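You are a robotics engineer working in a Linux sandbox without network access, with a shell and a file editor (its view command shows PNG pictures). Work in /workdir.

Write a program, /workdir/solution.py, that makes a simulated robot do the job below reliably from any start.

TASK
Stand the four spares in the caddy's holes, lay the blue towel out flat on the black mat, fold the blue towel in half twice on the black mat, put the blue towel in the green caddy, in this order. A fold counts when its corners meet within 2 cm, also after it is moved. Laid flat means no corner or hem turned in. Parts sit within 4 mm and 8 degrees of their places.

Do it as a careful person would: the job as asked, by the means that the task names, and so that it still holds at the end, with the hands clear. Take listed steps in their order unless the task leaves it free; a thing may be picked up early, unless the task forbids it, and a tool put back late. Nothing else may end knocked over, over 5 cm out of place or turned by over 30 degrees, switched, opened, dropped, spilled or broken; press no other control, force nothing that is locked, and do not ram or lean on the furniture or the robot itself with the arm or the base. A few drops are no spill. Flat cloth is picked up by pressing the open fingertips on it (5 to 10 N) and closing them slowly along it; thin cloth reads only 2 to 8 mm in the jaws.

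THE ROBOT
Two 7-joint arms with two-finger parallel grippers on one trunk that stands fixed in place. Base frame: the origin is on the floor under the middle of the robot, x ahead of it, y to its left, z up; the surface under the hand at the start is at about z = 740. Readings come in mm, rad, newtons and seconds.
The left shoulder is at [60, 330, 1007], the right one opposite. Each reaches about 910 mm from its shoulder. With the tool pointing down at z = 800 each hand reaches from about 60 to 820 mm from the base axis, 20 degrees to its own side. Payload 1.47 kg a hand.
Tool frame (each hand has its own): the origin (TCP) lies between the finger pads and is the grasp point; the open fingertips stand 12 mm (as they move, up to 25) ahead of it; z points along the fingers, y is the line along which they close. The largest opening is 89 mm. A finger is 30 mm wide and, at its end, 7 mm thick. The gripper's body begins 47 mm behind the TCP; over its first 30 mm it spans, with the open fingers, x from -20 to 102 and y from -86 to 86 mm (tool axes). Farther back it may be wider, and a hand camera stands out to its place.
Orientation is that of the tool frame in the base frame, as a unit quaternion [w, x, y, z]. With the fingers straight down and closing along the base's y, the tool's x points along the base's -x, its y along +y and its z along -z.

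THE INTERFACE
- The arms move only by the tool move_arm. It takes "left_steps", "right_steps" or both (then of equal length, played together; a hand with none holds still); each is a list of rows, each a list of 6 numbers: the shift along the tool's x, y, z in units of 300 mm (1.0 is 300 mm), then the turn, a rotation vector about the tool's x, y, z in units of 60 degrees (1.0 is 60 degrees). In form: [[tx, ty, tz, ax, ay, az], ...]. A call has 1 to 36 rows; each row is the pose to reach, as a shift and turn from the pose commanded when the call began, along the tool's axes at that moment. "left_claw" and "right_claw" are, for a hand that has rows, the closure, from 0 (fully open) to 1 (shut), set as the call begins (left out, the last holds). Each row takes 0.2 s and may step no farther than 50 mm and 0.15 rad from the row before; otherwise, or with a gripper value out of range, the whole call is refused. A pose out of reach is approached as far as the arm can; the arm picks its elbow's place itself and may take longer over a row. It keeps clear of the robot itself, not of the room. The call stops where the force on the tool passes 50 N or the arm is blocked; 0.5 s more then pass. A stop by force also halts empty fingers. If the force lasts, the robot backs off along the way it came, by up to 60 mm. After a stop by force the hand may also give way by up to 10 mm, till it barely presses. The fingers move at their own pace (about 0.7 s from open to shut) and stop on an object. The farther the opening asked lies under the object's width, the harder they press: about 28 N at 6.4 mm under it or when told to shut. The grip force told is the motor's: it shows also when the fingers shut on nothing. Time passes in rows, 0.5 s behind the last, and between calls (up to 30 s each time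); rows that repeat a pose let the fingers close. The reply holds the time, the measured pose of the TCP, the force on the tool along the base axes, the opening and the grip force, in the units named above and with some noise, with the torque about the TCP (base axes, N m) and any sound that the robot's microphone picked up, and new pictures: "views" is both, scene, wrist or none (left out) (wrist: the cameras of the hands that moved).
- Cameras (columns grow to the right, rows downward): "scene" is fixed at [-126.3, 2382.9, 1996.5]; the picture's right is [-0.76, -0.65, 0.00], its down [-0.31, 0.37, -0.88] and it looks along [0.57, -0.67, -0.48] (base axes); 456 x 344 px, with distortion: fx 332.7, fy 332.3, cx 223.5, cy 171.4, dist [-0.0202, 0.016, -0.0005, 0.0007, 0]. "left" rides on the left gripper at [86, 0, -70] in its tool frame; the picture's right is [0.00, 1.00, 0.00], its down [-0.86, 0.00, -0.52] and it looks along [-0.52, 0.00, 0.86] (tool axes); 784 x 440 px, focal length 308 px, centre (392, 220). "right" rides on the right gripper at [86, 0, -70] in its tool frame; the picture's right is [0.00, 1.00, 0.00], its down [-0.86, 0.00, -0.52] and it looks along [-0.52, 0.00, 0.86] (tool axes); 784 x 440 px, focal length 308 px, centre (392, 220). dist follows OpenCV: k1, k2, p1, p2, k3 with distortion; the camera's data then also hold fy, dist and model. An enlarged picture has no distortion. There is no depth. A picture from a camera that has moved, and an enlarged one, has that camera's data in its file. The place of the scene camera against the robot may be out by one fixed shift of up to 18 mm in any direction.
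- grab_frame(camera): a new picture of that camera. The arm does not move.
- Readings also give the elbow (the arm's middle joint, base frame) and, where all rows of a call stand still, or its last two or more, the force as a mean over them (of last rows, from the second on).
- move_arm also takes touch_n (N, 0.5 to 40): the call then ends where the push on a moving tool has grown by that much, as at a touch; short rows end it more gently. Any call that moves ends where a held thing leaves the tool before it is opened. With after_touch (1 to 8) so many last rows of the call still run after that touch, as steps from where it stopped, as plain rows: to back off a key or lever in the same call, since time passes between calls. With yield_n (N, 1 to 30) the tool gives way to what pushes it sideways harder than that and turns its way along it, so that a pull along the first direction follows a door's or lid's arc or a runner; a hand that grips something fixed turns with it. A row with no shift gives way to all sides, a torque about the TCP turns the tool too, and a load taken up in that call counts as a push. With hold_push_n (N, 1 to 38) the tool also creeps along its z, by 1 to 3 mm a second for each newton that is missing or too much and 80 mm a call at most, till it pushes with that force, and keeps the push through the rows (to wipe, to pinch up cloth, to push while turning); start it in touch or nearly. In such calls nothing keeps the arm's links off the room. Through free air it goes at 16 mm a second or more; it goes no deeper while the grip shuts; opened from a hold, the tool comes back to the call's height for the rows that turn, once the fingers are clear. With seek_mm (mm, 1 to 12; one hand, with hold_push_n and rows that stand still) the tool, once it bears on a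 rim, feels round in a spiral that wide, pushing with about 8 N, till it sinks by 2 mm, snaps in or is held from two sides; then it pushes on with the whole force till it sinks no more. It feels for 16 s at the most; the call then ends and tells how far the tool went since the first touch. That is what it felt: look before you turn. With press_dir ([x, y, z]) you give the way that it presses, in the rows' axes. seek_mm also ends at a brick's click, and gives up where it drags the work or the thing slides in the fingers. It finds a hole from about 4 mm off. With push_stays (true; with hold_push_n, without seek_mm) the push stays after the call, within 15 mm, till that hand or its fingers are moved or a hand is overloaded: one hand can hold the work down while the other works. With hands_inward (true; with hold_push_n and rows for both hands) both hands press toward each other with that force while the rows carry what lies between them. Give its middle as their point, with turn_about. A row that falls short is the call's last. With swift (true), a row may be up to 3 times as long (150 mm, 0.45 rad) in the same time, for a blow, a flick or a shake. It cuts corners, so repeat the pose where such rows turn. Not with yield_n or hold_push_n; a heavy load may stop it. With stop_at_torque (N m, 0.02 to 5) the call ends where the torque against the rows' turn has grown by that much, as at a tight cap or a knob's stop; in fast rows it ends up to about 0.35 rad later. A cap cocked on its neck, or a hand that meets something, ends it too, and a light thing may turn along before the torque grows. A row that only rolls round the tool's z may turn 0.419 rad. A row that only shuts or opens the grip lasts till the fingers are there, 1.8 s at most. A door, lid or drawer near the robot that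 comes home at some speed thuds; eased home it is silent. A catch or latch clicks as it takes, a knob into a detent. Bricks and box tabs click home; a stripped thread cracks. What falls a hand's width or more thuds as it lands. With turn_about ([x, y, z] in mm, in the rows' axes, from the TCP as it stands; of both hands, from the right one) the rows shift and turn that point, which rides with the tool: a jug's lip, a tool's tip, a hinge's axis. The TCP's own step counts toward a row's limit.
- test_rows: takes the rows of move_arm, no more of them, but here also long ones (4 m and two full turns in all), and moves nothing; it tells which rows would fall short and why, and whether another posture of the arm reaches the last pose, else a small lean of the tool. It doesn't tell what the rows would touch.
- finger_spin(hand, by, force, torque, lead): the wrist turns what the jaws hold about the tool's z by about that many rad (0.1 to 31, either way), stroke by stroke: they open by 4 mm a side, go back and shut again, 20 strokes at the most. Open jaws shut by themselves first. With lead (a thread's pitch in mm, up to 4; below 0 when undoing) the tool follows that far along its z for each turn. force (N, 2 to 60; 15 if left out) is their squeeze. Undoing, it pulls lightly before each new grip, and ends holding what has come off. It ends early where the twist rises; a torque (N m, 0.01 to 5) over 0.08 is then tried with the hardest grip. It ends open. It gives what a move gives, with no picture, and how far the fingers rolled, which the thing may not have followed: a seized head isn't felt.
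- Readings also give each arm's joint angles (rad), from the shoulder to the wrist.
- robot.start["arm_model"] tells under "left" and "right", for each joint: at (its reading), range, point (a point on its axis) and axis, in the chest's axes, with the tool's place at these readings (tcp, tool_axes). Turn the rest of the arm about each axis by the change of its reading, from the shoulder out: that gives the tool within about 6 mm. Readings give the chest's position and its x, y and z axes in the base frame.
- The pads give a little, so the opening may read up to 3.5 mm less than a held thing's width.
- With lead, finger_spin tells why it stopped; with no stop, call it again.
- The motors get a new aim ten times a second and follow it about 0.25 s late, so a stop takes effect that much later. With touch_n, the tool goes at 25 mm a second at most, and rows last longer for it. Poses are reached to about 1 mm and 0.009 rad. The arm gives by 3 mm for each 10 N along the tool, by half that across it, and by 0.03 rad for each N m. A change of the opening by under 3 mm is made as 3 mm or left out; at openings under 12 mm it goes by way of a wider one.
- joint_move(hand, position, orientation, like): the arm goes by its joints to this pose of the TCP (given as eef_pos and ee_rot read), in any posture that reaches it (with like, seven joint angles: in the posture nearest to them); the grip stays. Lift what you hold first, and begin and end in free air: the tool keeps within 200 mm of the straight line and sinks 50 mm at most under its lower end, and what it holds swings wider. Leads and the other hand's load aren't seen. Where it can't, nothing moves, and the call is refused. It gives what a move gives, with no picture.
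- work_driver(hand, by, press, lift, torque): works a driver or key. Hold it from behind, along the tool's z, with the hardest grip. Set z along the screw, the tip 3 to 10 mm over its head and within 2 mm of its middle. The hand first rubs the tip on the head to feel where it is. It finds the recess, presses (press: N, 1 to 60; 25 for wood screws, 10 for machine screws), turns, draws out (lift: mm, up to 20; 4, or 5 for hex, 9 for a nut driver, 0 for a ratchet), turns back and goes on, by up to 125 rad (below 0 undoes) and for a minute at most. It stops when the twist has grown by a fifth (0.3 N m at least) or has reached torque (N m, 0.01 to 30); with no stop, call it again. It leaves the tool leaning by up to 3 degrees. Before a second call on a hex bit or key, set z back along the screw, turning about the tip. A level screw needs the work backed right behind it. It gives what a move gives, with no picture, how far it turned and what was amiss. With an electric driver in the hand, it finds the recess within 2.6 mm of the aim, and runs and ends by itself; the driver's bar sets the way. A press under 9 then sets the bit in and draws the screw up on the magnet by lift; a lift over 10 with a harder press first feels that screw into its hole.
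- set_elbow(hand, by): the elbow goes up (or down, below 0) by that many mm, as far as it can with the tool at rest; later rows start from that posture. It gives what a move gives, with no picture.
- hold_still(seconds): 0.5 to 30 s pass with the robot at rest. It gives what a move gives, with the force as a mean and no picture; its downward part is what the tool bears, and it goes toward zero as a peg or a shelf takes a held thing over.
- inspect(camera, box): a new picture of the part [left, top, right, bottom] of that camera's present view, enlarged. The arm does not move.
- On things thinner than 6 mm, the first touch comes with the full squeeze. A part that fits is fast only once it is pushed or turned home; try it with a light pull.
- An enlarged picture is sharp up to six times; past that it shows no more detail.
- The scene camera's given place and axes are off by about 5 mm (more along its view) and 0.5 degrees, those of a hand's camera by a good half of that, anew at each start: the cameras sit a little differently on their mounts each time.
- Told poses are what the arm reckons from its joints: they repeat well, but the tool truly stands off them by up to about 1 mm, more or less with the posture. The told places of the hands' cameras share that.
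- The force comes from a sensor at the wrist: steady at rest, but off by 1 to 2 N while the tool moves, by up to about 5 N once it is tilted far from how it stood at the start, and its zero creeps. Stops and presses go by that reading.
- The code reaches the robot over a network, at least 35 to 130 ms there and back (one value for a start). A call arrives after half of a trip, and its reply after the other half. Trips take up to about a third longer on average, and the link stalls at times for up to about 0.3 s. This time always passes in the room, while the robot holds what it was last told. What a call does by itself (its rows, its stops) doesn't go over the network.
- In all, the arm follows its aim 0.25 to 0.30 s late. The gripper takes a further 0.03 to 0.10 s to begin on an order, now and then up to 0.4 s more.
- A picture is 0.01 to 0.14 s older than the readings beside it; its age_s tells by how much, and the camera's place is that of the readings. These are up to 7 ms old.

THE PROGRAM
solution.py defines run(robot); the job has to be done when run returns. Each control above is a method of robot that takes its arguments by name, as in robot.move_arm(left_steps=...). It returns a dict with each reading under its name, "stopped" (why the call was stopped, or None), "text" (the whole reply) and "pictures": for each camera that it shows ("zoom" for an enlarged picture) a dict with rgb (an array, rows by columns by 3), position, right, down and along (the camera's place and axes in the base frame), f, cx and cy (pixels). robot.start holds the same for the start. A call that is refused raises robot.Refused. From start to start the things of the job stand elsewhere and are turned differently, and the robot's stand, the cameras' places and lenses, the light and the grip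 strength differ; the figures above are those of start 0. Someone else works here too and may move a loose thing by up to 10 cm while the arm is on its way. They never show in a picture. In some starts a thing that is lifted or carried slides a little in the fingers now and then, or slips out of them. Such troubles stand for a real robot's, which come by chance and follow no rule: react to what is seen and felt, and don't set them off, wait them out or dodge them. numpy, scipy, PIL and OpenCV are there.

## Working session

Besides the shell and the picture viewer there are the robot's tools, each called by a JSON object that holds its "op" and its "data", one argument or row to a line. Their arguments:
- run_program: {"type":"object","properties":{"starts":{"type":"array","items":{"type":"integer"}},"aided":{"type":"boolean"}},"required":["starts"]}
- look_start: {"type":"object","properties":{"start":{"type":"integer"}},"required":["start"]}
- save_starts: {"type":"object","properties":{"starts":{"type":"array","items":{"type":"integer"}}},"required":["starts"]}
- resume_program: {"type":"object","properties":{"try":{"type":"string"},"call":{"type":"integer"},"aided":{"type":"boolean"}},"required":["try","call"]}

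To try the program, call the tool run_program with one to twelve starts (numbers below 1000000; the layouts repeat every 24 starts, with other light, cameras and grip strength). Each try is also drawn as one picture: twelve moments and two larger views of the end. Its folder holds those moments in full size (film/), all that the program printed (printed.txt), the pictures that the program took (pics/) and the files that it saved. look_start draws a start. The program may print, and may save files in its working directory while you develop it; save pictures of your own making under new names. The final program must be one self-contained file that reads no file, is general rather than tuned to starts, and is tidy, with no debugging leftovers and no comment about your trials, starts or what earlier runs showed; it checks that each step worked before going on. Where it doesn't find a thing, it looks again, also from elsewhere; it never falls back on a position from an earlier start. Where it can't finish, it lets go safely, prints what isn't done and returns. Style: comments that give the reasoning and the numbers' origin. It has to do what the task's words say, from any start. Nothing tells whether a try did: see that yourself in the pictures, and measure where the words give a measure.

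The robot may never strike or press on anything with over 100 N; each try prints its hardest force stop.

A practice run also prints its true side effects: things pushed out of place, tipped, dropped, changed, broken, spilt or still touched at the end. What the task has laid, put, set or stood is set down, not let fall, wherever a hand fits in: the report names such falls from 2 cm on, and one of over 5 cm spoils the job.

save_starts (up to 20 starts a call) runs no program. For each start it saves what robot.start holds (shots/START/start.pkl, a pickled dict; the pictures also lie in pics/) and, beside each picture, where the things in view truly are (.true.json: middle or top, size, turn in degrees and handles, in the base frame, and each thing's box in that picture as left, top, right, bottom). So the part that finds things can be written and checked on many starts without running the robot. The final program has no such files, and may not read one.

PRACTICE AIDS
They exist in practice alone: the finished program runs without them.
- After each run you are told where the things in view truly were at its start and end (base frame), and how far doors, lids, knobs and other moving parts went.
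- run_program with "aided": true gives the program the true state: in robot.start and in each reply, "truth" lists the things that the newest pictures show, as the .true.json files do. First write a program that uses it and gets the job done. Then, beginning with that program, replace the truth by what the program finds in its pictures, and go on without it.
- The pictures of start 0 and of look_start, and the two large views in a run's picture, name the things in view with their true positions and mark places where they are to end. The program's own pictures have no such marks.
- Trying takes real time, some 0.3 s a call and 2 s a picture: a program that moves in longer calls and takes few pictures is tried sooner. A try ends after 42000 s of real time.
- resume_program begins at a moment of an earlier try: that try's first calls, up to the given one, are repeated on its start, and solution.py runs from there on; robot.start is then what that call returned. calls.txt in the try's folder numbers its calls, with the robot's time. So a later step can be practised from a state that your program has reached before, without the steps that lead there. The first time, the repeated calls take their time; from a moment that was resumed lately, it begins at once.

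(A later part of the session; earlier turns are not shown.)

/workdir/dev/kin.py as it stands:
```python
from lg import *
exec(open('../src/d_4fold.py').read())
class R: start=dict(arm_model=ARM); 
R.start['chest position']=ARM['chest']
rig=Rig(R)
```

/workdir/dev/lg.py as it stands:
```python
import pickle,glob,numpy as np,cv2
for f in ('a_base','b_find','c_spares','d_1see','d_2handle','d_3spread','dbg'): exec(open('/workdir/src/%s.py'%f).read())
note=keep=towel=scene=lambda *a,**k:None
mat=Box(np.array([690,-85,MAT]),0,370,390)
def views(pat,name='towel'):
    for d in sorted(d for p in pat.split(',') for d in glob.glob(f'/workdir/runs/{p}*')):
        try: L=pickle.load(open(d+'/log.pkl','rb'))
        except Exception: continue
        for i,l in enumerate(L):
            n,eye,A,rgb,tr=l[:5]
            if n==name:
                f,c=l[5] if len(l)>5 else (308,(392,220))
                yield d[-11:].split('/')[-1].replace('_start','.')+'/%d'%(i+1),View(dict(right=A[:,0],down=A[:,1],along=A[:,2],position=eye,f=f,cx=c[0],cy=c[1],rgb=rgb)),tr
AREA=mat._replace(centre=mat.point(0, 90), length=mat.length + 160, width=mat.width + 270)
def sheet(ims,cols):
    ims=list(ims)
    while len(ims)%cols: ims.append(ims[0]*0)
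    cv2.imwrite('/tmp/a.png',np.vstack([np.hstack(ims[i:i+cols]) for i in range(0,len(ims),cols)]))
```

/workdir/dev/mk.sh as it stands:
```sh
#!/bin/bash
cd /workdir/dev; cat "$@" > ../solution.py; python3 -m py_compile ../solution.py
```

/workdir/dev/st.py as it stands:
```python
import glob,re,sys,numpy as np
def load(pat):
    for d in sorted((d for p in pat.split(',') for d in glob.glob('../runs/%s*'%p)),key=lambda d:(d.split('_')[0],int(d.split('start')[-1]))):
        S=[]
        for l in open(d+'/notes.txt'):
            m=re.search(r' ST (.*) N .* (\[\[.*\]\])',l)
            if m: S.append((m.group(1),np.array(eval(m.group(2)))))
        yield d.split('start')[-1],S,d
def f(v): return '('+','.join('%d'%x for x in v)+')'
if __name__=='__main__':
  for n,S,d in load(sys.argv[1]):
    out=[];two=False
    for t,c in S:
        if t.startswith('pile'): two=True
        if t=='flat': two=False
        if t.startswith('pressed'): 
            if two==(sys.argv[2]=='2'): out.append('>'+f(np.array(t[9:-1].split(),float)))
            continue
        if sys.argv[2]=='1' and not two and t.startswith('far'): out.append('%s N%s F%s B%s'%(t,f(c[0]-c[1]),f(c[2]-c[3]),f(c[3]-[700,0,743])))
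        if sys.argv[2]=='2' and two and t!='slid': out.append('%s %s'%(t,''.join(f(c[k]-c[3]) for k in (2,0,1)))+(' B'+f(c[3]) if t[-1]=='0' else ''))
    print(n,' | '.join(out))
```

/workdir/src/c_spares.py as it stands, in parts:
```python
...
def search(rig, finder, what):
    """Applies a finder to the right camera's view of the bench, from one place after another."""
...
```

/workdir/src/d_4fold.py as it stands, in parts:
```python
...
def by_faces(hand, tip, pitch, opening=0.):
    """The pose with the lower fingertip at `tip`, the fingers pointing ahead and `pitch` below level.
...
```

```bash
cd /workdir/dev && cat > f7.py <<'E'
import glob,re,sys,numpy as np
np.set_printoptions(precision=1,suppress=True,linewidth=150)
R=[]
for d in sorted(d for p in sys.argv[1].split(',') for d in glob.glob('../runs/%s*'%p)):
    T=[];first=True
    for l in open(d+'/notes.txt'):
        w=l.split()[2:]
        if not w: continue
        if w[0]=='TOWEL': T.append(np.array(eval(re.search(r'\[\[.*\]\]',l).group(0)),float)); first|=w[1]=='trailing'
        if w[0]=='level': P=[np.array(x.split(),float) for x in re.findall(r'\[([^\]]*)\]',l)]; tl=l.split('[')[0].split()[-2:]
        if w[0]=='pinch': op=eval(l.split('pinch')[1])
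        if w[:2]==['GAP','fold1'] and first:
            first=False
            C=T[-4:]; o=sorted(range(4),key=lambda k:(C[0][k,0]>620,-C[0][k,1])); F,Pn,Tr,E=[c[o] for c in C]
            m=(Pn-F)[:,1]*[-1,1,-1,1]
            print(d[-2:],'off N%3d F%3d'%(P[1][1]-F[:2,1].mean(),P[0][1]-F[2:,1].mean()),'in N%3d F%3d'%(P[1][0]-F[:2,0].mean(),F[2:,0].mean()-P[0][0]),'gath',m,'sum',int(m[:2].sum()),int(m[2:].sum()),'op',op[::-1],'tilt',tl[::-1],'N',(E[0]-E[1])[:2],'F',(E[2]-E[3])[:2],E[2:,0])
E
python3 f7.py 090,098; python3 f7.py 093 | head -24
```

```text
24 off N -2 F  2 in N  7 F 17 gath [17. 12. 12. 19.] sum 29 31 op [2.4, 2.4] tilt ['1.2', '-1.2'] N [1. 5.] F [-6.  0.] [704. 710.]
25 off N -2 F -4 in N 11 F 10 gath [14. 13. 17. 20.] sum 27 37 op [2.5, 2.5] tilt ['-0.1', '-1.3'] N [-1.  2.] F [1. 8.] [706. 705.]
26 off N -4 F -2 in N 11 F 15 gath [19.  8. 18. 14.] sum 27 32 op [2.4, 2.4] tilt ['1.6', '0.1'] N [-3.  3.] F [-3.  0.] [707. 710.]
27 off N -1 F  2 in N  9 F 14 gath [14. 13. 17. 14.] sum 27 31 op [2.4, 2.4] tilt ['0.1', '0.0'] N [-6.  5.] F [-6. -2.] [702. 708.]
28 off N -2 F  2 in N 11 F 13 gath [13. 14. 13. 22.] sum 27 35 op [2.7, 2.3] tilt ['-0.1', '-0.3'] N [0. 4.] F [1. 7.] [703. 702.]
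29 off N -4 F -2 in N  8 F 15 gath [17. 14. 14. 19.] sum 31 33 op [2.5, 2.5] tilt ['-0.3', '-0.3'] N [-3.  5.] F [4. 4.] [705. 701.]
30 off N -3 F  0 in N  6 F 16 gath [16. 15. 18.  9.] sum 31 27 op [2.1, 2.3] tilt ['0.1', '0.9'] N [-7.  5.] F [-2. -2.] [705. 707.]
31 off N -3 F -2 in N  4 F 12 gath [19. 18. 14. 18.] sum 37 32 op [2.4, 2.4] tilt ['0.1', '-0.0'] N [16. 15.] F [15. -2.] [712. 697.]
32 off N -2 F  1 in N 10 F 14 gath [15. 12. 13. 19.] sum 27 32 op [2.9, 2.5] tilt ['-0.0', '-0.2'] N [-12.   7.] F [-5.  1.] [705. 710.]
34 off N -2 F -4 in N 10 F 12 gath [17. 13. 18. 14.] sum 30 32 op [2.4, 2.4] tilt ['-0.2', '-1.0'] N [-11.  17.] F [-5. 11.] [710. 715.]
35 off N -2 F -2 in N  9 F 16 gath [16. 10. 19. 16.] sum 26 35 op [2.4, 2.4] tilt ['0.1', '1.4'] N [-2.  3.] F [6. 3.] [712. 706.]
48 off N  8 F  7 in N  8 F 19 gath [13. 22. 20. 12.] sum 35 32 op [2.3, 2.3] tilt ['-0.2', '0.5'] N [17. -2.] F [ 29. -27.] [713. 684.]
49 off N  8 F 17 in N  6 F  9 gath [21. 23. 16. 10.] sum 44 26 op [2.9, 2.3] tilt ['0.1', '0.8'] N [ -2. -14.] F [ -4. -38.] [699. 703.]
50 off N  9 F 14 in N 10 F 12 gath [19. 11. 15. 17.] sum 30 32 op [2.4, 2.4] tilt ['0.9', '-1.0'] N [  0. -25.] F [ -7. -26.] [708. 715.]
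51 off N 10 F 13 in N  6 F 16 gath [21. 11. 22. 15.] sum 32 37 op [2.4, 2.4] tilt ['1.4', '1.3'] N [  5. -23.] F [  4. -27.] [712. 708.]
52 off N  7 F 10 in N 10 F  9 gath [21. 24. 19. 12.] sum 45 31 op [2.8, 2.5] tilt ['0.6', '0.9'] N [ 6. -9.] F [ 19. -31.] [710. 691.]
53 off N  8 F 13 in N 12 F 12 gath [19. 22. 16. 16.] sum 41 32 op [2.8, 2.4] tilt ['0.1', '-0.2'] N [ 7. -5.] F [ 10. -32.] [702. 692.]
54 off N  9 F 12 in N 10 F 12 gath [18. 11. 16. 15.] sum 29 31 op [2.3, 2.3] tilt ['0.1', '-0.0'] N [ -2. -24.] F [ -3. -29.] [709. 712.]
55 off N  8 F  9 in N 12 F 12 gath [20.  9. 22.  9.] sum 29 31 op [2.5, 2.5] tilt ['-0.7', '1.2'] N [ -2. -27.] F [  7. -28.] [712. 705.]
56 off N  8 F 14 in N  7 F 19 gath [18. 12. 18. 14.] sum 30 32 op [2.9, 2.3] tilt ['0.1', '0.7'] N [  0. -26.] F [ -6. -28.] [706. 712.]
57 off N  9 F 13 in N  8 F 23 gath [19. 15. 17. 15.] sum 34 32 op [2.6, 2.3] tilt ['-0.1', '1.3'] N [-10. -29.] F [ -9. -21.] [711. 720.]
58 off N  8 F 11 in N 12 F 14 gath [16. 23. 18. 13.] sum 39 31 op [2.0, 2.4] tilt ['0.1', '0.0'] N [23.  3.] F [ 20. -30.] [721. 701.]
59 off N 10 F 15 in N  6 F 15 gath [20. 11. 13. 16.] sum 31 29 op [2.4, 2.4] tilt ['0.8', '-0.8'] N [ -7. -24.] F [ -5. -29.] [708. 713.]
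36 off N -2 F  2 in N 10 F 10 gath [20. 12. 16. 11.] sum 32 27 op [2.4, 2.4] tilt ['1.5', '0.6'] N [-8. -1.] F [-15.  -7.] [693. 708.]
36 off N -3 F  0 in N 10 F 14 gath [13. 12. 16. 34.] sum 25 50 op [2.1, 2.4] tilt ['0.1', '0.3'] N [-3.  4.] F [-5. 20.] [710. 715.]
36 off N -2 F -6 in N 10 F 16 gath [12.  9. 20. 17.] sum 21 37 op [2.4, 2.4] tilt ['0.6', '0.0'] N [-7.  2.] F [4. 1.] [709. 705.]
37 off N -5 F -2 in N  9 F 11 gath [18.  8. 14. 13.] sum 26 27 op [2.4, 2.4] tilt ['0.5', '-0.9'] N [-16.  22.] F [2. 1.] [711. 709.]
37 off N -7 F  2 in N 10 F 10 gath [19. 14. 16. 18.] sum 33 34 op [2.4, 2.4] tilt ['-0.0', '0.1'] N [-9.  4.] F [-21.  -8.] [691. 712.]
37 off N -2 F -4 in N 13 F 10 gath [14. 13. 21. 11.] sum 27 32 op [2.9, 2.9] tilt ['0.1', '1.1'] N [0. 4.] F [8. 4.] [711. 703.]
37 off N -6 F  2 in N 10 F 16 gath [15. 12. 18. 10.] sum 27 28 op [2.4, 2.9] tilt ['0.0', '-0.2'] N [-17.   6.] F [-5. -3.] [705. 710.]
37 off N -4 F -4 in N 11 F 12 gath [19. 22. 15. 23.] sum 41 38 op [2.4, 2.0] tilt ['1.5', '-0.0'] N [-7. 16.] F [-4. 34.] [697. 701.]
37 off N -5 F -1 in N 10 F 12 gath [18. 13. 16. 14.] sum 31 30 op [2.4, 2.4] tilt ['0.3', '-1.0'] N [-12.   4.] F [-3.  0.] [707. 710.]
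37 off N -5 F -4 in N  8 F 14 gath [18.  8. 21. 10.] sum 26 31 op [2.4, 2.4] tilt ['0.1', '1.5'] N [-5.  3.] F [9. 5.] [710. 701.]
38 off N  0 F  2 in N  9 F 14 gath [14. 17. 18. 15.] sum 31 33 op [2.9, 2.4] tilt ['-0.5', '1.1'] N [-4.  1.] F [3. 2.] [711. 708.]
39 off N -3 F  0 in N  9 F 10 gath [15. 11. 18. 11.] sum 26 29 op [2.4, 2.4] tilt ['-0.0', '0.8'] N [-4.  1.] F [-6.  2.] [709. 715.]
39 off N -3 F -2 in N  9 F 11 gath [15. 14. 20. 26.] sum 29 46 op [2.4, 2.4] tilt ['-0.3', '0.1'] N [-1. 11.] F [-1. 19.] [714. 715.]
39 off N -3 F -2 in N 12 F 13 gath [15. 13. 21. 26.] sum 28 47 op [2.4, 2.8] tilt ['0.1', '-0.0'] N [0. 4.] F [-5. 15.] [713. 718.]
39 off N -5 F  0 in N 10 F 11 gath [16.  8. 15. 15.] sum 24 30 op [2.4, 2.4] tilt ['0.8', '-0.2'] N [-7.  2.] F [-8.  2.] [709. 717.]
39 off N -3 F -2 in N 11 F 12 gath [16. 12. 20. 13.] sum 28 33 op [2.8, 2.8] tilt ['1.3', '0.0'] N [-5.  3.] F [-6. -1.] [705. 711.]
40 off N -2 F  0 in N 10 F 13 gath [13. 10. 16. 16.] sum 23 32 op [2.4, 2.4] tilt ['-0.3', '-1.3'] N [ 1. 11.] F [-5.  3.] [702. 707.]
40 off N  0 F  0 in N 10 F  9 gath [18. 30. 13. 16.] sum 48 29 op [1.9, 2.4] tilt ['-0.0', '-0.1'] N [-1. 26.] F [23. -2.] [714. 691.]
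40 off N -7 F  3 in N 10 F 13 gath [19. 11. 11. 18.] sum 30 29 op [2.4, 2.4] tilt ['0.1', '-0.2'] N [-16.   9.] F [-4. -1.] [704. 708.]
40 off N -2 F  0 in N 11 F 10 gath [19.  9. 13. 16.] sum 28 29 op [1.9, 2.4] tilt ['1.4', '-0.1'] N [ 4. 11.] F [14.  2.] [704. 690.]
40 off N -4 F  2 in N 13 F  8 gath [16. 14. 14.  9.] sum 30 23 op [2.9, 1.9] tilt ['1.4', '-0.1'] N [-9.  6.] F [-15.  -2.] [694. 709.]
40 off N -4 F  2 in N 11 F 10 gath [10. 15. 17. 14.] sum 25 31 op [1.9, 2.4] tilt ['-1.7', '1.2'] N [-7. 11.] F [-1.  2.] [702. 703.]
40 off N -5 F  0 in N 14 F 11 gath [10. 14. 15. 17.] sum 24 32 op [2.4, 2.4] tilt ['0.1', '-0.9'] N [-10.   8.] F [-3.  2.] [700. 703.]
41 off N -5 F -2 in N 11 F 14 gath [18. 21. 21. 16.] sum 39 37 op [1.9, 2.3] tilt ['1.3', '1.0'] N [15. 34.] F [16. 10.] [721. 705.]
```

```bash
cd /workdir/dev && cat > f8.py <<'E'
from st import *
from kin import by_faces,Box
from numpy import array
np.set_printoptions(precision=0,suppress=True,linewidth=170)
get=lambda l:np.array(eval(re.search(r'\[\[.*\]\]',l).group(0)))
for n,S,d in load(sys.argv[1]):
    L=open(d+'/notes.txt').read().split('\n')
    for j,l in enumerate(L):
        w=l.split()[2:]
        if not w: continue
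        if w[0]=='TOWEL': raw=get(l); T=globals().get('T',[])+[raw]
        if w[:2]==['ST','flat']: o=[np.abs(raw-q).sum(1).argmin() for q in get(l)]
        if w[0]=='ends': end=eval(re.search(r'array\([^)]*\)',l).group(0)); A=raw[o]
        if w[0]=='held': P=eval(re.search(r'array\([^)]*\)',l).group(0)); op=w[1]
        if w[:2]==['GAP','fold2'] and 'end' in globals():
            H,La,E=T[-3][o],T[-2][o],T[-1][o]
            ax=by_faces('left',P,29)[1]; tip=P+ax[:,2]*24.2; dd=(tip-H[:2])@ax[:,2]
            print(n,'far',A[2:,0],'near',f(A[0]-[0,0,740]),f(A[1]-[0,0,740]),'tip',tip[:2],op,'d',dd,'end',end[:2],'landz',La[:2,2]-758,'flap',E[:2,0]-end[0],'y',E[:2,1]-end[1],'farmoved',(H-A)[2:,0],(La-A)[2:,0],(E-A)[2:,0],'x',E[[3,2,0,1],0]-E[3,0]); del end
E
python3 f8.py 098
```

```text
48 far [687 690] near (454,-9,-22) (460,-3,-31) tip [466. -19.] [2.9, d [ 1. 13.] end [645. -13.] landz [ 0 10] flap [28. 34.] y [ 6. 15.] farmoved [-2  0] [-2  0] [-2  0] x [  0  -5 -17 -11]
49 far [701 703] near (460,3,-9) (464,-4,-22) tip [466. -15.] [2.9, d [16. 18.] end [672.  -5.] landz [10 17] flap [20. 14.] y [19. 12.] farmoved [-3 -1] [ 1 -1] [ 4 -1] x [  0   3 -11 -17]
50 far [713 715] near (462,11,-8) (461,10,-10) tip [469.  -3.] [2.9, d [16. 14.] end [694.  -6.] landz [10 10] flap [24. 30.] y [14. 11.] farmoved [-5 -3] [ 0 -3] [ 0 -3] x [ 0  1  6 12]
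51 far [709 709] near (462,2,-5) (461,5,-5) tip [467. -10.] [2.4, d [15. 17.] end [685.  -5.] landz [11 13] flap [19. 15.] y [12. 19.] farmoved [-6 -4] [-5 -4] [-6 -4] x [ 0 -2 -1 -5]
52 far [687 691] near (457,-9,-34) (458,-5,-32) tip [465. -21.] [3.1, d [17.  8.] end [646.  -6.] landz [19  6] flap [28. 14.] y [ 4. 16.] farmoved [-2  0] [-1  0] [0 0] x [  0  -4 -16 -30]
53 far [689 692] near (460,-11,-34) (461,-9,-36) tip [468. -24.] [4.5, d [16. 12.] end [647.  -6.] landz [12  7] flap [53. 28.] y [15. 15.] farmoved [-5 -2] [-3 -1] [17 -1] x [  0  15   9 -16]
54 far [710 713] near (460,9,-4) (464,9,-14) tip [468.  -5.] [2.3, d [20. 17.] end [688.  -4.] landz [16 16] flap [26. 28.] y [14. 12.] farmoved [-10  -8] [-7 -9] [-7 -9] x [ 0 -1 10 12]
55 far [702 705] near (462,4,-23) (468,10,-21) tip [469.  -8.] [2.8, d [25. 20.] end [672.  -7.] landz [22 16] flap [33. 23.] y [ 8. 15.] farmoved [-2  0] [4 2] [4 3] x [  0  -2  -3 -13]
56 far [711 713] near (461,14,-6) (460,11,-8) tip [464.  -1.] [2.3, d [14. 11.] end [693.  -2.] landz [ 9 10] flap [14. 13.] y [14. 10.] farmoved [-2  0] [-1  0] [-1  0] x [ 0 -3 -6 -7]
57 far [718 721] near (465,7,-1) (471,10,-10) tip [469.  -5.] [2.0, d [6. 3.] end [704. -17.] landz [-2 -4] flap [10.  7.] y [13. 18.] farmoved [-4 -3] [-3 -3] [-2 -3] x [ 0 -2 -4 -7]
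58 far [701 701] near (452,-9,-15) (454,-8,-23) tip [468. -23.] [2.8, d [24. 26.] end [669.  -8.] landz [22 25] flap [29. 28.] y [13. 15.] farmoved [-3 -1] [-2 -1] [-1 -1] x [ 0  0 -2 -3]
59 far [713 714] near (461,11,0) (478,7,-16) tip [467.  -5.] [2.9, d [14.  5.] end [692.  -5.] landz [9 3] flap [20. 11.] y [15.  9.] farmoved [-10 -10] [-8 -9] [-9 -9] x [ 0 -1  7 -2]
```

```bash
cd /workdir/src; ls -la; wc -l *.py; cat mk.sh res.sh; cat a_base.py
```

```text
total 144
drwxr-xr-x  3 agent agent  4096 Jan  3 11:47 .
drwxr-xr-x 10 agent agent  4096 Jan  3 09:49 ..
-rw-r--r--  1 agent agent  2292 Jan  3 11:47 _entry.py
-rw-r--r--  1 agent agent 20853 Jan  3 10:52 a_base.py
-rw-r--r--  1 agent agent 10905 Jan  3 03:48 b_find.py
-rw-r--r--  1 agent agent 17776 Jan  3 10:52 c_spares.py
-rw-r--r--  1 agent agent  5842 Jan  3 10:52 d_1see.py
-rw-r--r--  1 agent agent 11909 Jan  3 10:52 d_2handle.py
-rw-r--r--  1 agent agent  9991 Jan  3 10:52 d_3spread.py
-rw-r--r--  1 agent agent 14768 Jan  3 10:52 d_4fold.py
-rw-r--r--  1 agent agent  8239 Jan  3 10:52 dbg.py
-rwxr-xr-x  1 agent agent   240 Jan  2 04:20 mk.sh
-rw-r--r--  1 agent agent     0 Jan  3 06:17 none.py
drwxr-xr-x  2 agent agent  4096 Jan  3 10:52 old
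-rwxr-xr-x  1 agent agent   510 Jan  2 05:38 res.sh
-rw-r--r--  1 agent agent  1978 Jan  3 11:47 x4.py
    36 _entry.py
   452 a_base.py
   204 b_find.py
   367 c_spares.py
   116 d_1see.py
   249 d_2handle.py
   191 d_3spread.py
   312 d_4fold.py
    98 dbg.py
     0 none.py
    35 x4.py
  2060 total
#!/bin/bash
# usage: mk.sh entry.py  (dev build)
cd /workdir/src; cat a_base.py b_find.py c_spares.py $(ls d_*.py 2>/dev/null) dbg.py $1 > ../solution.py; python3 -m py_compile ../solution.py; python3 -m pyflakes ../solution.py 2>/dev/null
#!/bin/bash
# res.sh entry.py RUN:CALL ... : dev build for resuming (carries the calibrations over)
cd /workdir/src; python3 - "$@" <<'P'
import sys,re
S={}
for a in sys.argv[2:]:
    r,c=a.split(':')[:2]
    setup=eval(re.search(r'SETUP (.*)',open(f'../runs/{r}/notes.txt').read()).group(1))
    t=[l.split() for l in open(f'../runs/{r}/calls.txt')]; t=[float(l[1]) for l in t if l and l[0]==c][0]
    S[t]=(a,setup)
open('_entry.py','w').write('SETUPS = %r\n'%S+open(sys.argv[1]).read())
P
./mk.sh _entry.py
"""Stand four spares in a caddy, then spread a towel, fold it twice and lay it in the caddy.

Lengths are in mm and angles in degrees, in the base frame. All places come from the hand cameras;
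the scene camera is too far off to be of use. Only the things' sizes and colours are given here.
"""
from collections import Counter, namedtuple
from itertools import combinations

import cv2
import numpy as np
from scipy.ndimage import gaussian_filter1d, map_coordinates, maximum_filter1d
from scipy.optimize import least_squares
from scipy.spatial.transform import Rotation

UP = np.array([0., 0., 1.])
HANDS = ('left', 'right')
OTHER = {'left': 'right', 'right': 'left'}
SIDE = {'left': 1, 'right': -1}
SHOULDER = {hand: np.array([60., 330. * SIDE[hand]]) for hand in HANDS}
WIDE = 88.8                              # the full opening, as it reads
CAMERA = np.array([86., 0., -70.])       # a hand camera in its tool's frame
FINGERTIP = (((15, 47.5, 10.1), (15, 50.5, 10.1)),      # an open finger's outline, in the tool's frame:
             ((15, 52.4, 8), (15, 52.4, -3)),           # its front edge, its back, the end of its pad
             ((-8, 45.4, 11.5), (10, 45.4, 11.5)))
LOOK_DOWN = 31                           # with this lean of the tool its camera looks straight down
ELBOW_LIMIT = -378                       # the wall is at y = -545, and the elbow's housing is bulky

TABLE = 740.
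MAT = TABLE + 3
CADDY_FLOOR, BLOCK_TOP, CADDY_RIM = MAT + 1, MAT + 29, MAT + 31

# Hue from, hue to, least saturation, after white balance. Glare pales the pot's lid and the
# carton's top, so their limits are low; wood (0.5) differs from the phial (0.75) in saturation.
COLOURS = {'blue': (195, 235, 0.22), 'towel': (195, 235, 0.3), 'green': (100, 165, 0.25), 'yellow': (41, 66, 0.42),
           'orange': (12, 37, 0.66), 'wood': (20, 42, 0.36)}


class Setback(Exception):
    """A step has not worked out."""


# ---------------------------------------------------------------------------------- geometry

def unit(vector):
    return np.asarray(vector, float) / np.linalg.norm(vector)


def distance(a, b):
    return float(np.linalg.norm(np.subtract(a, b)))


def wrap(angle, period=360):
    """The equal angle nearest to zero."""
    return (angle + period / 2) % period - period / 2


def toward(heading):
    """The level unit vector with this heading."""
    return np.array([np.cos(np.radians(heading)), np.sin(np.radians(heading)), 0.])


def heading_of(vector):
    return float(np.degrees(np.arctan2(vector[1], vector[0])))


def angle_from(first, second):
    """The turn about the vertical from one vector to another; also for rows of vectors."""
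    return np.degrees(np.arctan2(np.cross(first, second)[..., 2], (first * second).sum(-1)))


def at_height(point, z):
    return np.array([point[0], point[1], z], float)


def turn(axis, angle):
    return Rotation.from_rotvec(np.radians(angle) * np.asarray(axis, float)).as_matrix()


def turn_between(first, second):
    """The rotation vector (rad) from one orientation to another, in the first one's axes."""
    return Rotation.from_matrix(first.T @ second).as_rotvec()


def tool(heading=0., lean=0., roll=0.):
    """The orientation with the fingers leaning from straight down toward the heading.

    At roll 0 the camera is on the upper, far side and the jaws close across the heading.
    """
    return turn(UP, heading) @ turn([0, -1, 0], lean) @ np.diag([1., -1., -1.]) @ turn(UP, roll)


def bearing(hand, point):
    """The heading from a hand's shoulder to a point. Leaning this way is easiest on the wrist."""
    return heading_of(np.asarray(point[:2]) - SHOULDER[hand])


def outstretched(hand, point, lean, roll=0.):
    return np.array(point, float), tool(bearing(hand, point), lean, roll)


def raised(pose, by):
    return pose[0] + by * UP, pose[1]


def looking(eye, axes=tool(0, LOOK_DOWN)):
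    """The tool's pose that puts its camera at the eye."""
    return np.asarray(eye, float) - axes @ CAMERA, axes


def finger_length(opening):
    """How far the fingertips stand ahead of the TCP: 12 mm when open, 24 when shut.

    The fingers swing on links of 55 mm whose pivots lie 8.9 mm off the middle.
    """
    return np.sqrt(55 ** 2 - (opening / 2 - 8.9) ** 2) - 30.04


def meeting_point(lines):
    """The point nearest to all (origin, direction) lines, and its greatest distance from them."""
    across = [np.eye(3) - np.outer(way, way) for _, way in lines]
    point = np.linalg.solve(sum(across), sum(a @ origin for a, (origin, _) in zip(across, lines)))
    return point, max(np.linalg.norm(np.cross(point - origin, way)) for origin, way in lines)


def circle(radius, count=32, phase=0.):
    angles = np.radians(phase + np.arange(count) * 360 / count)
    return radius * np.c_[np.cos(angles), np.sin(angles)]


# ---------------------------------------------------------------------------------- pictures

def sample(image, pixels):
    """Interpolated values of a one-channel image; a pixel's middle lies at +0.5."""
    return map_coordinates(image, [pixels[..., 1] - .5, pixels[..., 0] - .5], order=1, mode='nearest')


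def patches(mask, least=1):
    """The outer contours of a mask's patches, largest first, in pixel coordinates."""
    contours = cv2.findContours(mask.astype(np.uint8), cv2.RETR_EXTERNAL, cv2.CHAIN_APPROX_NONE)[0]
    contours = sorted(contours, key=cv2.contourArea, reverse=True)
    return [c[:, 0] + .5 for c in contours if cv2.contourArea(c) >= least]


def opened(mask, size=3):
    return cv2.morphologyEx(mask.astype(np.uint8), cv2.MORPH_OPEN, np.ones((size, size)))


def area_of(polygon):
    return cv2.contourArea(np.float32(polygon[:, :2]))


class Box(namedtuple('Box', 'centre heading length width')):
    """A level rectangle; its length lies along the heading."""

    @classmethod
    def around(cls, points, near=0.):
        """The smallest one that holds the points, with the heading nearest to `near`."""
        centre, sides, angle = cv2.minAreaRect(np.float32(np.asarray(points)[:, :2]))
        heading = near + wrap(angle - near, 90)
        if round((heading - angle) / 90) % 2:
            sides = sides[::-1]
        return cls(at_height(centre, MAT), heading, *sides)

    def point(self, ahead=0., left=0., z=MAT):
        return at_height(self.centre + ahead * toward(self.heading) + left * toward(self.heading + 90), z)

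    def local(self, points):
        """Ahead and to the left of the middle."""
        return (np.asarray(points)[..., :2] - self.centre[:2]) @ turn(UP, self.heading)[:2, :2]

    def holds(self, points, margin=0.):
        return (np.abs(self.local(points)) <= np.array([self.length, self.width]) / 2 + margin).all(-1)


def around(point, size):
    return Box(at_height(point, MAT), 0., size, size)


class View:
    """A hand camera's picture, corrected for the camera's seat and its colour cast."""

    def __init__(self, picture, shift=np.zeros(3), gains=1.):
        self.axes = np.array([picture[key] for key in ('right', 'down', 'along')], float).T
        self.eye = np.array(picture['position'], float) + self.axes @ shift
        self.focal = picture['f']
        self.middle = np.array([picture['cx'], picture['cy']], float)
        self.rgb = np.float32(picture['rgb'] * gains)
        smooth = cv2.GaussianBlur(self.rgb, (0, 0), 0.7)
        self.grey = smooth.mean(2)
        self.hue, self.saturation, self.value = cv2.split(cv2.cvtColor(smooth, cv2.COLOR_RGB2HSV))

    def blank(self, points):
        """Takes the colour out of the convex thing with these corners."""
        cv2.fillConvexPoly(self.saturation, cv2.convexHull(np.int32(self.pixels(points))), 0)

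    def pixels(self, points):
        local = (np.asarray(points, float) - self.eye) @ self.axes
        return self.middle + self.focal * local[..., :2] / np.maximum(local[..., 2:], 1)

    def rays(self, pixels):
        flat = (np.asarray(pixels, float) - self.middle) / self.focal
        rays = np.concatenate([flat, np.ones_like(flat[..., :1])], -1) @ self.axes.T
        return rays / np.linalg.norm(rays, axis=-1, keepdims=True)

    def on_level(self, pixels, z):
        rays = self.rays(pixels)
        return self.eye + rays * (z - self.eye[2]) / np.minimum(rays[..., 2:], -0.01)

    def mask(self, colour):
        first, last, least = COLOURS[colour]
        return (self.hue > first) & (self.hue < last) & (self.saturation > least) & (self.value > 25)

    def inside(self, pixels, margin=2):
        return ((pixels > margin) & (pixels < np.array(self.grey.shape[::-1]) - margin)).all(-1)


# ---------------------------------------------------------------------------------- the robot

class Arm:
    """One arm's kinematics, to foresee where its elbow will go."""

    def __init__(self, model, chest):
        self.zero = np.array(model['at'])
        self.limits = np.array(model['range']).T
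        self.pivots = np.array(model['point']) + chest
        self.hinges = np.array([unit(axis) for axis in model['axis']])
        self.tcp = np.array(model['tcp']) + chest
        self.tool_axes = Rotation.from_matrix(np.array(model['tool_axes']).T).as_matrix()

    def forward(self, joints):
        """The tool's pose, and each joint's pivot and axis."""
        turns = Rotation.from_rotvec(self.hinges * (joints - self.zero)[:, None]).as_matrix()
        axes, shift, pivots, hinges = np.eye(3), np.zeros(3), [], []
        for pivot, hinge, joint in zip(self.pivots, self.hinges, turns):
            pivots.append(axes @ pivot + shift)
            hinges.append(axes @ hinge)
            axes, shift = axes @ joint, shift + axes @ (pivot - joint @ pivot)
        return axes @ self.tcp + shift, axes @ self.tool_axes, np.array(pivots), np.array(hinges)

    def reach(self, joints, pose, elbow_y=None, locked=()):
        """The joints that give the pose with the least change, as rows do, and the elbow's y.

        With elbow_y the one joint to spare is used to bring the elbow there.
        """
        for _ in range(40):
            point, axes, pivots, hinges = self.forward(joints)
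            error = np.r_[pose[0] - point, 200 * axes @ turn_between(axes, pose[1])]    # 200 mm a radian
            slopes = np.vstack([np.cross(hinges, point - pivots).T, 200 * hinges.T])
            slopes[:, list(locked)] = 0
            if elbow_y is not None:
                error = np.r_[error, 0.2 * (elbow_y - pivots[3, 1])]
                slopes = np.vstack([slopes, 0.2 * np.cross(hinges, pivots[3] - pivots)[:, 1] * (np.arange(7) < 3)])
            if np.linalg.norm(error) < 0.3:
                break
            change = slopes.T @ np.linalg.solve(slopes @ slopes.T + 100 * np.eye(len(error)), error)
            joints = np.clip(joints + change * 0.3 / max(np.abs(change).max(), 0.3), *self.limits)
        return joints, pivots[3, 1]

    def neutral(self, pose):
        """The joints that give the pose with the elbow on top and the forearm least twisted."""
        joints = np.array([0., 0., 0., 2., 0., 0.5, 0.])
        for locked in ((2, 4), (2,)):
            joints = self.reach(joints, pose, locked=locked)[0]
        return joints

    def middle_line(self, pose):
        """Points along the arm from the elbow to the fingers."""
        pivots = self.forward(self.neutral(pose))[2]
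        return np.linspace(pivots[[3, 4, 6]], [*pivots[[4, 6]], pose[0]], 8).reshape(-1, 3)

    def outmost_elbow(self, joints, path):
        outmost = np.inf
        for pose in path:
            joints, elbow_y = self.reach(joints, pose)
            outmost = min(outmost, elbow_y)
        return outmost


class Rig:
    """The robot, moved by poses in the base frame."""

    def __init__(self, robot):
        self.robot = robot
        self.reply = robot.start
        dbg_start(robot)  #DBG
        self.arms = {hand: Arm(robot.start['arm_model'][hand], np.array(robot.start['chest position'])) for hand in HANDS}
        self.shift = {hand: np.zeros(3) for hand in HANDS}
        self.gains = {hand: np.ones(3) for hand in HANDS}
        self.stopped = None

    def position(self, hand):
        return np.array(self.reply[hand + '_eef_pos'], float)

    def axes(self, hand):
        w, x, y, z = self.reply[hand + '_ee_rot']
        return Rotation.from_quat([x, y, z, w]).as_matrix()

    def pose(self, hand):
        return self.position(hand), self.axes(hand)

    def joints(self, hand):
        return np.array(self.reply[hand + '_joint angles'])

    def reaches(self, hand, pose):
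        """Whether the arm gets there with its elbow still bent and its wrist short of the stop at 3.05 rad."""
        arm = self.arms[hand]
        joints = arm.neutral(pose)
        return distance(arm.forward(joints)[0], pose[0]) < 2 and joints[3] > 0.7 and abs(joints[6]) < 2.75

    def room_between(self, poses):
        """The least distance between the arms' middle lines with the hands in these poses."""
        left, right = (self.arms[hand].middle_line(poses[hand]) for hand in HANDS)
        return np.linalg.norm(left[:, None] - right, axis=2).min()

    def opening(self, hand):
        return self.reply[hand + '_opening']

    def call(self, control, **arguments):
        try:
            self.reply = getattr(self.robot, control)(**arguments)
        except self.robot.Refused as refusal:
            raise Setback(f'{control} was refused: {refusal}')
        self.stopped = self.reply['stopped']
        dbg_call(self, control)  #DBG

    def view(self, hand, box=None):
        """A camera's picture, or the part of it in a box, enlarged."""
        reply = self.robot.inspect(camera=hand, box=box) if box else self.robot.grab_frame(camera=hand)
        dbg_truth(reply, 1)  #DBG
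        view = View(reply['pictures']['zoom' if box else hand], self.shift[hand], self.gains[hand])
        opening = self.opening(hand)
        for side in (1, -1):                          # the pads take on the colour of what is near them
            pad = [(x, side * (opening / 2 + y), z) for x in (-16, 16) for y in (-0.5, 8) for z in (-30, finger_length(opening))]
            view.blank(self.position(hand) + pad @ self.axes(hand).T)
        return view

    def play(self, paths, jaws=None, **options):
        """Plays one pose a row, 36 rows a call, until a call is stopped."""
        for first in range(0, len(next(iter(paths.values()))), 36):
            arguments = dict(options)
            for hand, path in paths.items():
                origin, axes = self.pose(hand)
                arguments[hand + '_steps'] = [
                    np.r_[axes.T @ (point - origin) / 300, np.degrees(turn_between(axes, goal)) / 60].tolist()
                    for point, goal in path[first:first + 36]]
                opening = jaws.get(hand) if isinstance(jaws, dict) else jaws
                if opening is not None:
                    arguments[hand + '_claw'] = float(np.clip(1 - opening / WIDE, 0, 1))
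            self.call('move_arm', **arguments)
            if self.stopped:
                break

    def move(self, routes, jaws=None, step=35., rest=0, **options):
        """Moves hands through (point, axes) poses together, `step` mm a row; None keeps a value.

        Without a touch guard or a push, a stop or a pose that is not reached is a setback.
        """
        routes = {hand: route if isinstance(route, list) else [route] for hand, route in routes.items()}
        paths = {hand: [self.pose(hand)] for hand in routes}
        for leg in range(max(map(len, routes.values()))):
            legs = {}
            for hand, route in routes.items():
                origin, axes = paths[hand][-1]
                point, goal = route[min(leg, len(route) - 1)]
                legs[hand] = (origin, axes, np.zeros(3) if point is None else point - origin,
                              np.zeros(3) if goal is None else turn_between(axes, goal))
            rows = int(max(max(np.linalg.norm(shift) / step, np.linalg.norm(spin) / 0.13)
                           for _, _, shift, spin in legs.values())) + 1
            for hand, (origin, axes, shift, spin) in legs.items():
                paths[hand] += [(origin + shift * part, axes @ Rotation.from_rotvec(spin * part).as_matrix())
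                                for part in np.arange(1, rows + 1) / rows]
        if 'right' in paths:
            self.keep_elbow_in(paths['right'])
        self.play({hand: path[1:] + path[-1:] * rest for hand, path in paths.items()}, jaws, **options)
        if not options:
            if self.stopped:
                raise Setback(f'a move was stopped ({self.stopped})')
            for hand, path in paths.items():
                if distance(self.position(hand), path[-1][0]) > 25:
                    note('SHORT', hand, self.position(hand), self.joints(hand).round(2).tolist(), why(self))  #DBG
                    raise Setback(f'the {hand} hand did not reach {path[-1][0].round()}')

    def keep_elbow_in(self, path):
        """Swings the right elbow inward first if the path would take it to the wall."""
        arm, joints = self.arms['right'], self.joints('right')
        pose = arm.forward(joints)[:2]
        now = self.reply['right_elbow'][1]
        if arm.outmost_elbow(joints, path) > min(ELBOW_LIMIT, now - 3):
            return
        postures = [joints]
        for inward in range(30, 211, 30):       # in small steps, as the tool strays between postures
            postures.append(arm.reach(postures[-1], pose, now + inward)[0])
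            if arm.outmost_elbow(postures[-1], path) > ELBOW_LIMIT + 15:
                note('swing', inward, now, self.position('right'), path[-1][0])  #DBG
                for posture in postures[1:]:
                    self.posture('right', path[0], posture)
                return
        raise Setback('the right elbow would meet the wall')

    def grip(self, hands, opening, **options):
        """Opens or shuts the jaws in place; such a row lasts till the fingers are there."""
        hands = [hands] if isinstance(hands, str) else hands
        self.play({hand: [self.pose(hand)] for hand in hands}, opening, **options)

    def rise(self, hands, by, jaws=None):
        hands = [hands] if isinstance(hands, str) else hands
        self.move({hand: (self.position(hand) + by * UP, None) for hand in hands}, jaws)

    def posture(self, hand, pose, like=None):
        """Goes to a pose by the joints.

        Rows let the elbow drift, and may turn the forearm over where the wrist gets straight.
        Not for poses with the wrist bent up: to those joint_move swings the elbow far out.
        """
        like = self.arms[hand].neutral(pose) if like is None else like
        x, y, z, w = Rotation.from_matrix(pose[1]).as_quat().tolist()
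        try:
            self.call('joint_move', hand=hand, position=pose[0].tolist(), orientation=[w, x, y, z], like=like.tolist())
        except Setback:
            note('REFUSED', hand, pose[0], like)  #DBG
            if distance(pose[0], self.position(hand)) < 3:
                raise
            self.move({hand: pose})
        if np.abs(like - self.joints(hand)).max() > 0.12: note('POSTURE', hand, pose[0], like.round(2).tolist(), self.joints(hand).round(2).tolist(), self.reply[hand + '_elbow'])  #DBG
        if self.stopped:
            raise Setback(f'the {hand} arm was stopped ({self.stopped})')

    def calibrate(self, hand, views):
        """Finds how a camera sits from where it sees the tips of the open fingers.

        The fingers are dark and ride with the camera, so they stay dark in the brightest of
        several pictures. What is left, a turn of about 0.3 degrees, is 0.5 mm at working range.
        """
        image = np.log(np.max([view.grey for view in views], 0) + 20)
        lean = np.radians(LOOK_DOWN)
        to_camera = np.array([[0, 1, 0], [-np.cos(lean), 0, -np.sin(lean)], [-np.sin(lean), 0, np.cos(lean)]])
        shifts = np.stack(np.meshgrid(*[np.arange(-32, 32, 0.5)] * 2), -1).reshape(-1, 1, 2)
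        lines = []
        for side in (1, -1):
            score = 0
            for ends in FINGERTIP:
                local = (np.linspace(*ends, 8) * [1, side, 1] - CAMERA) @ to_camera.T
                pixels = views[0].middle + views[0].focal * local[:, :2] / local[:, 2:]
                outward = side * unit(pixels[-1] - pixels[0])[::-1] * [1.5, -1.5]
                score = score + (sample(image, pixels + shifts + outward)
                                 - sample(image, pixels + shifts - outward)).mean(1).clip(0) ** 0.5
            tip = to_camera @ (np.mean(FINGERTIP[0], 0) * [1, side, 1] - CAMERA)
            seen = tip[:2] / tip[2] + shifts[score.argmax(), 0] / views[0].focal
            lines.append((tip, unit([*seen, 1])))
        shift, miss = meeting_point(lines)
        if miss < 1.5 and np.abs(shift).max() < 14:
            self.shift[hand] = shift
```

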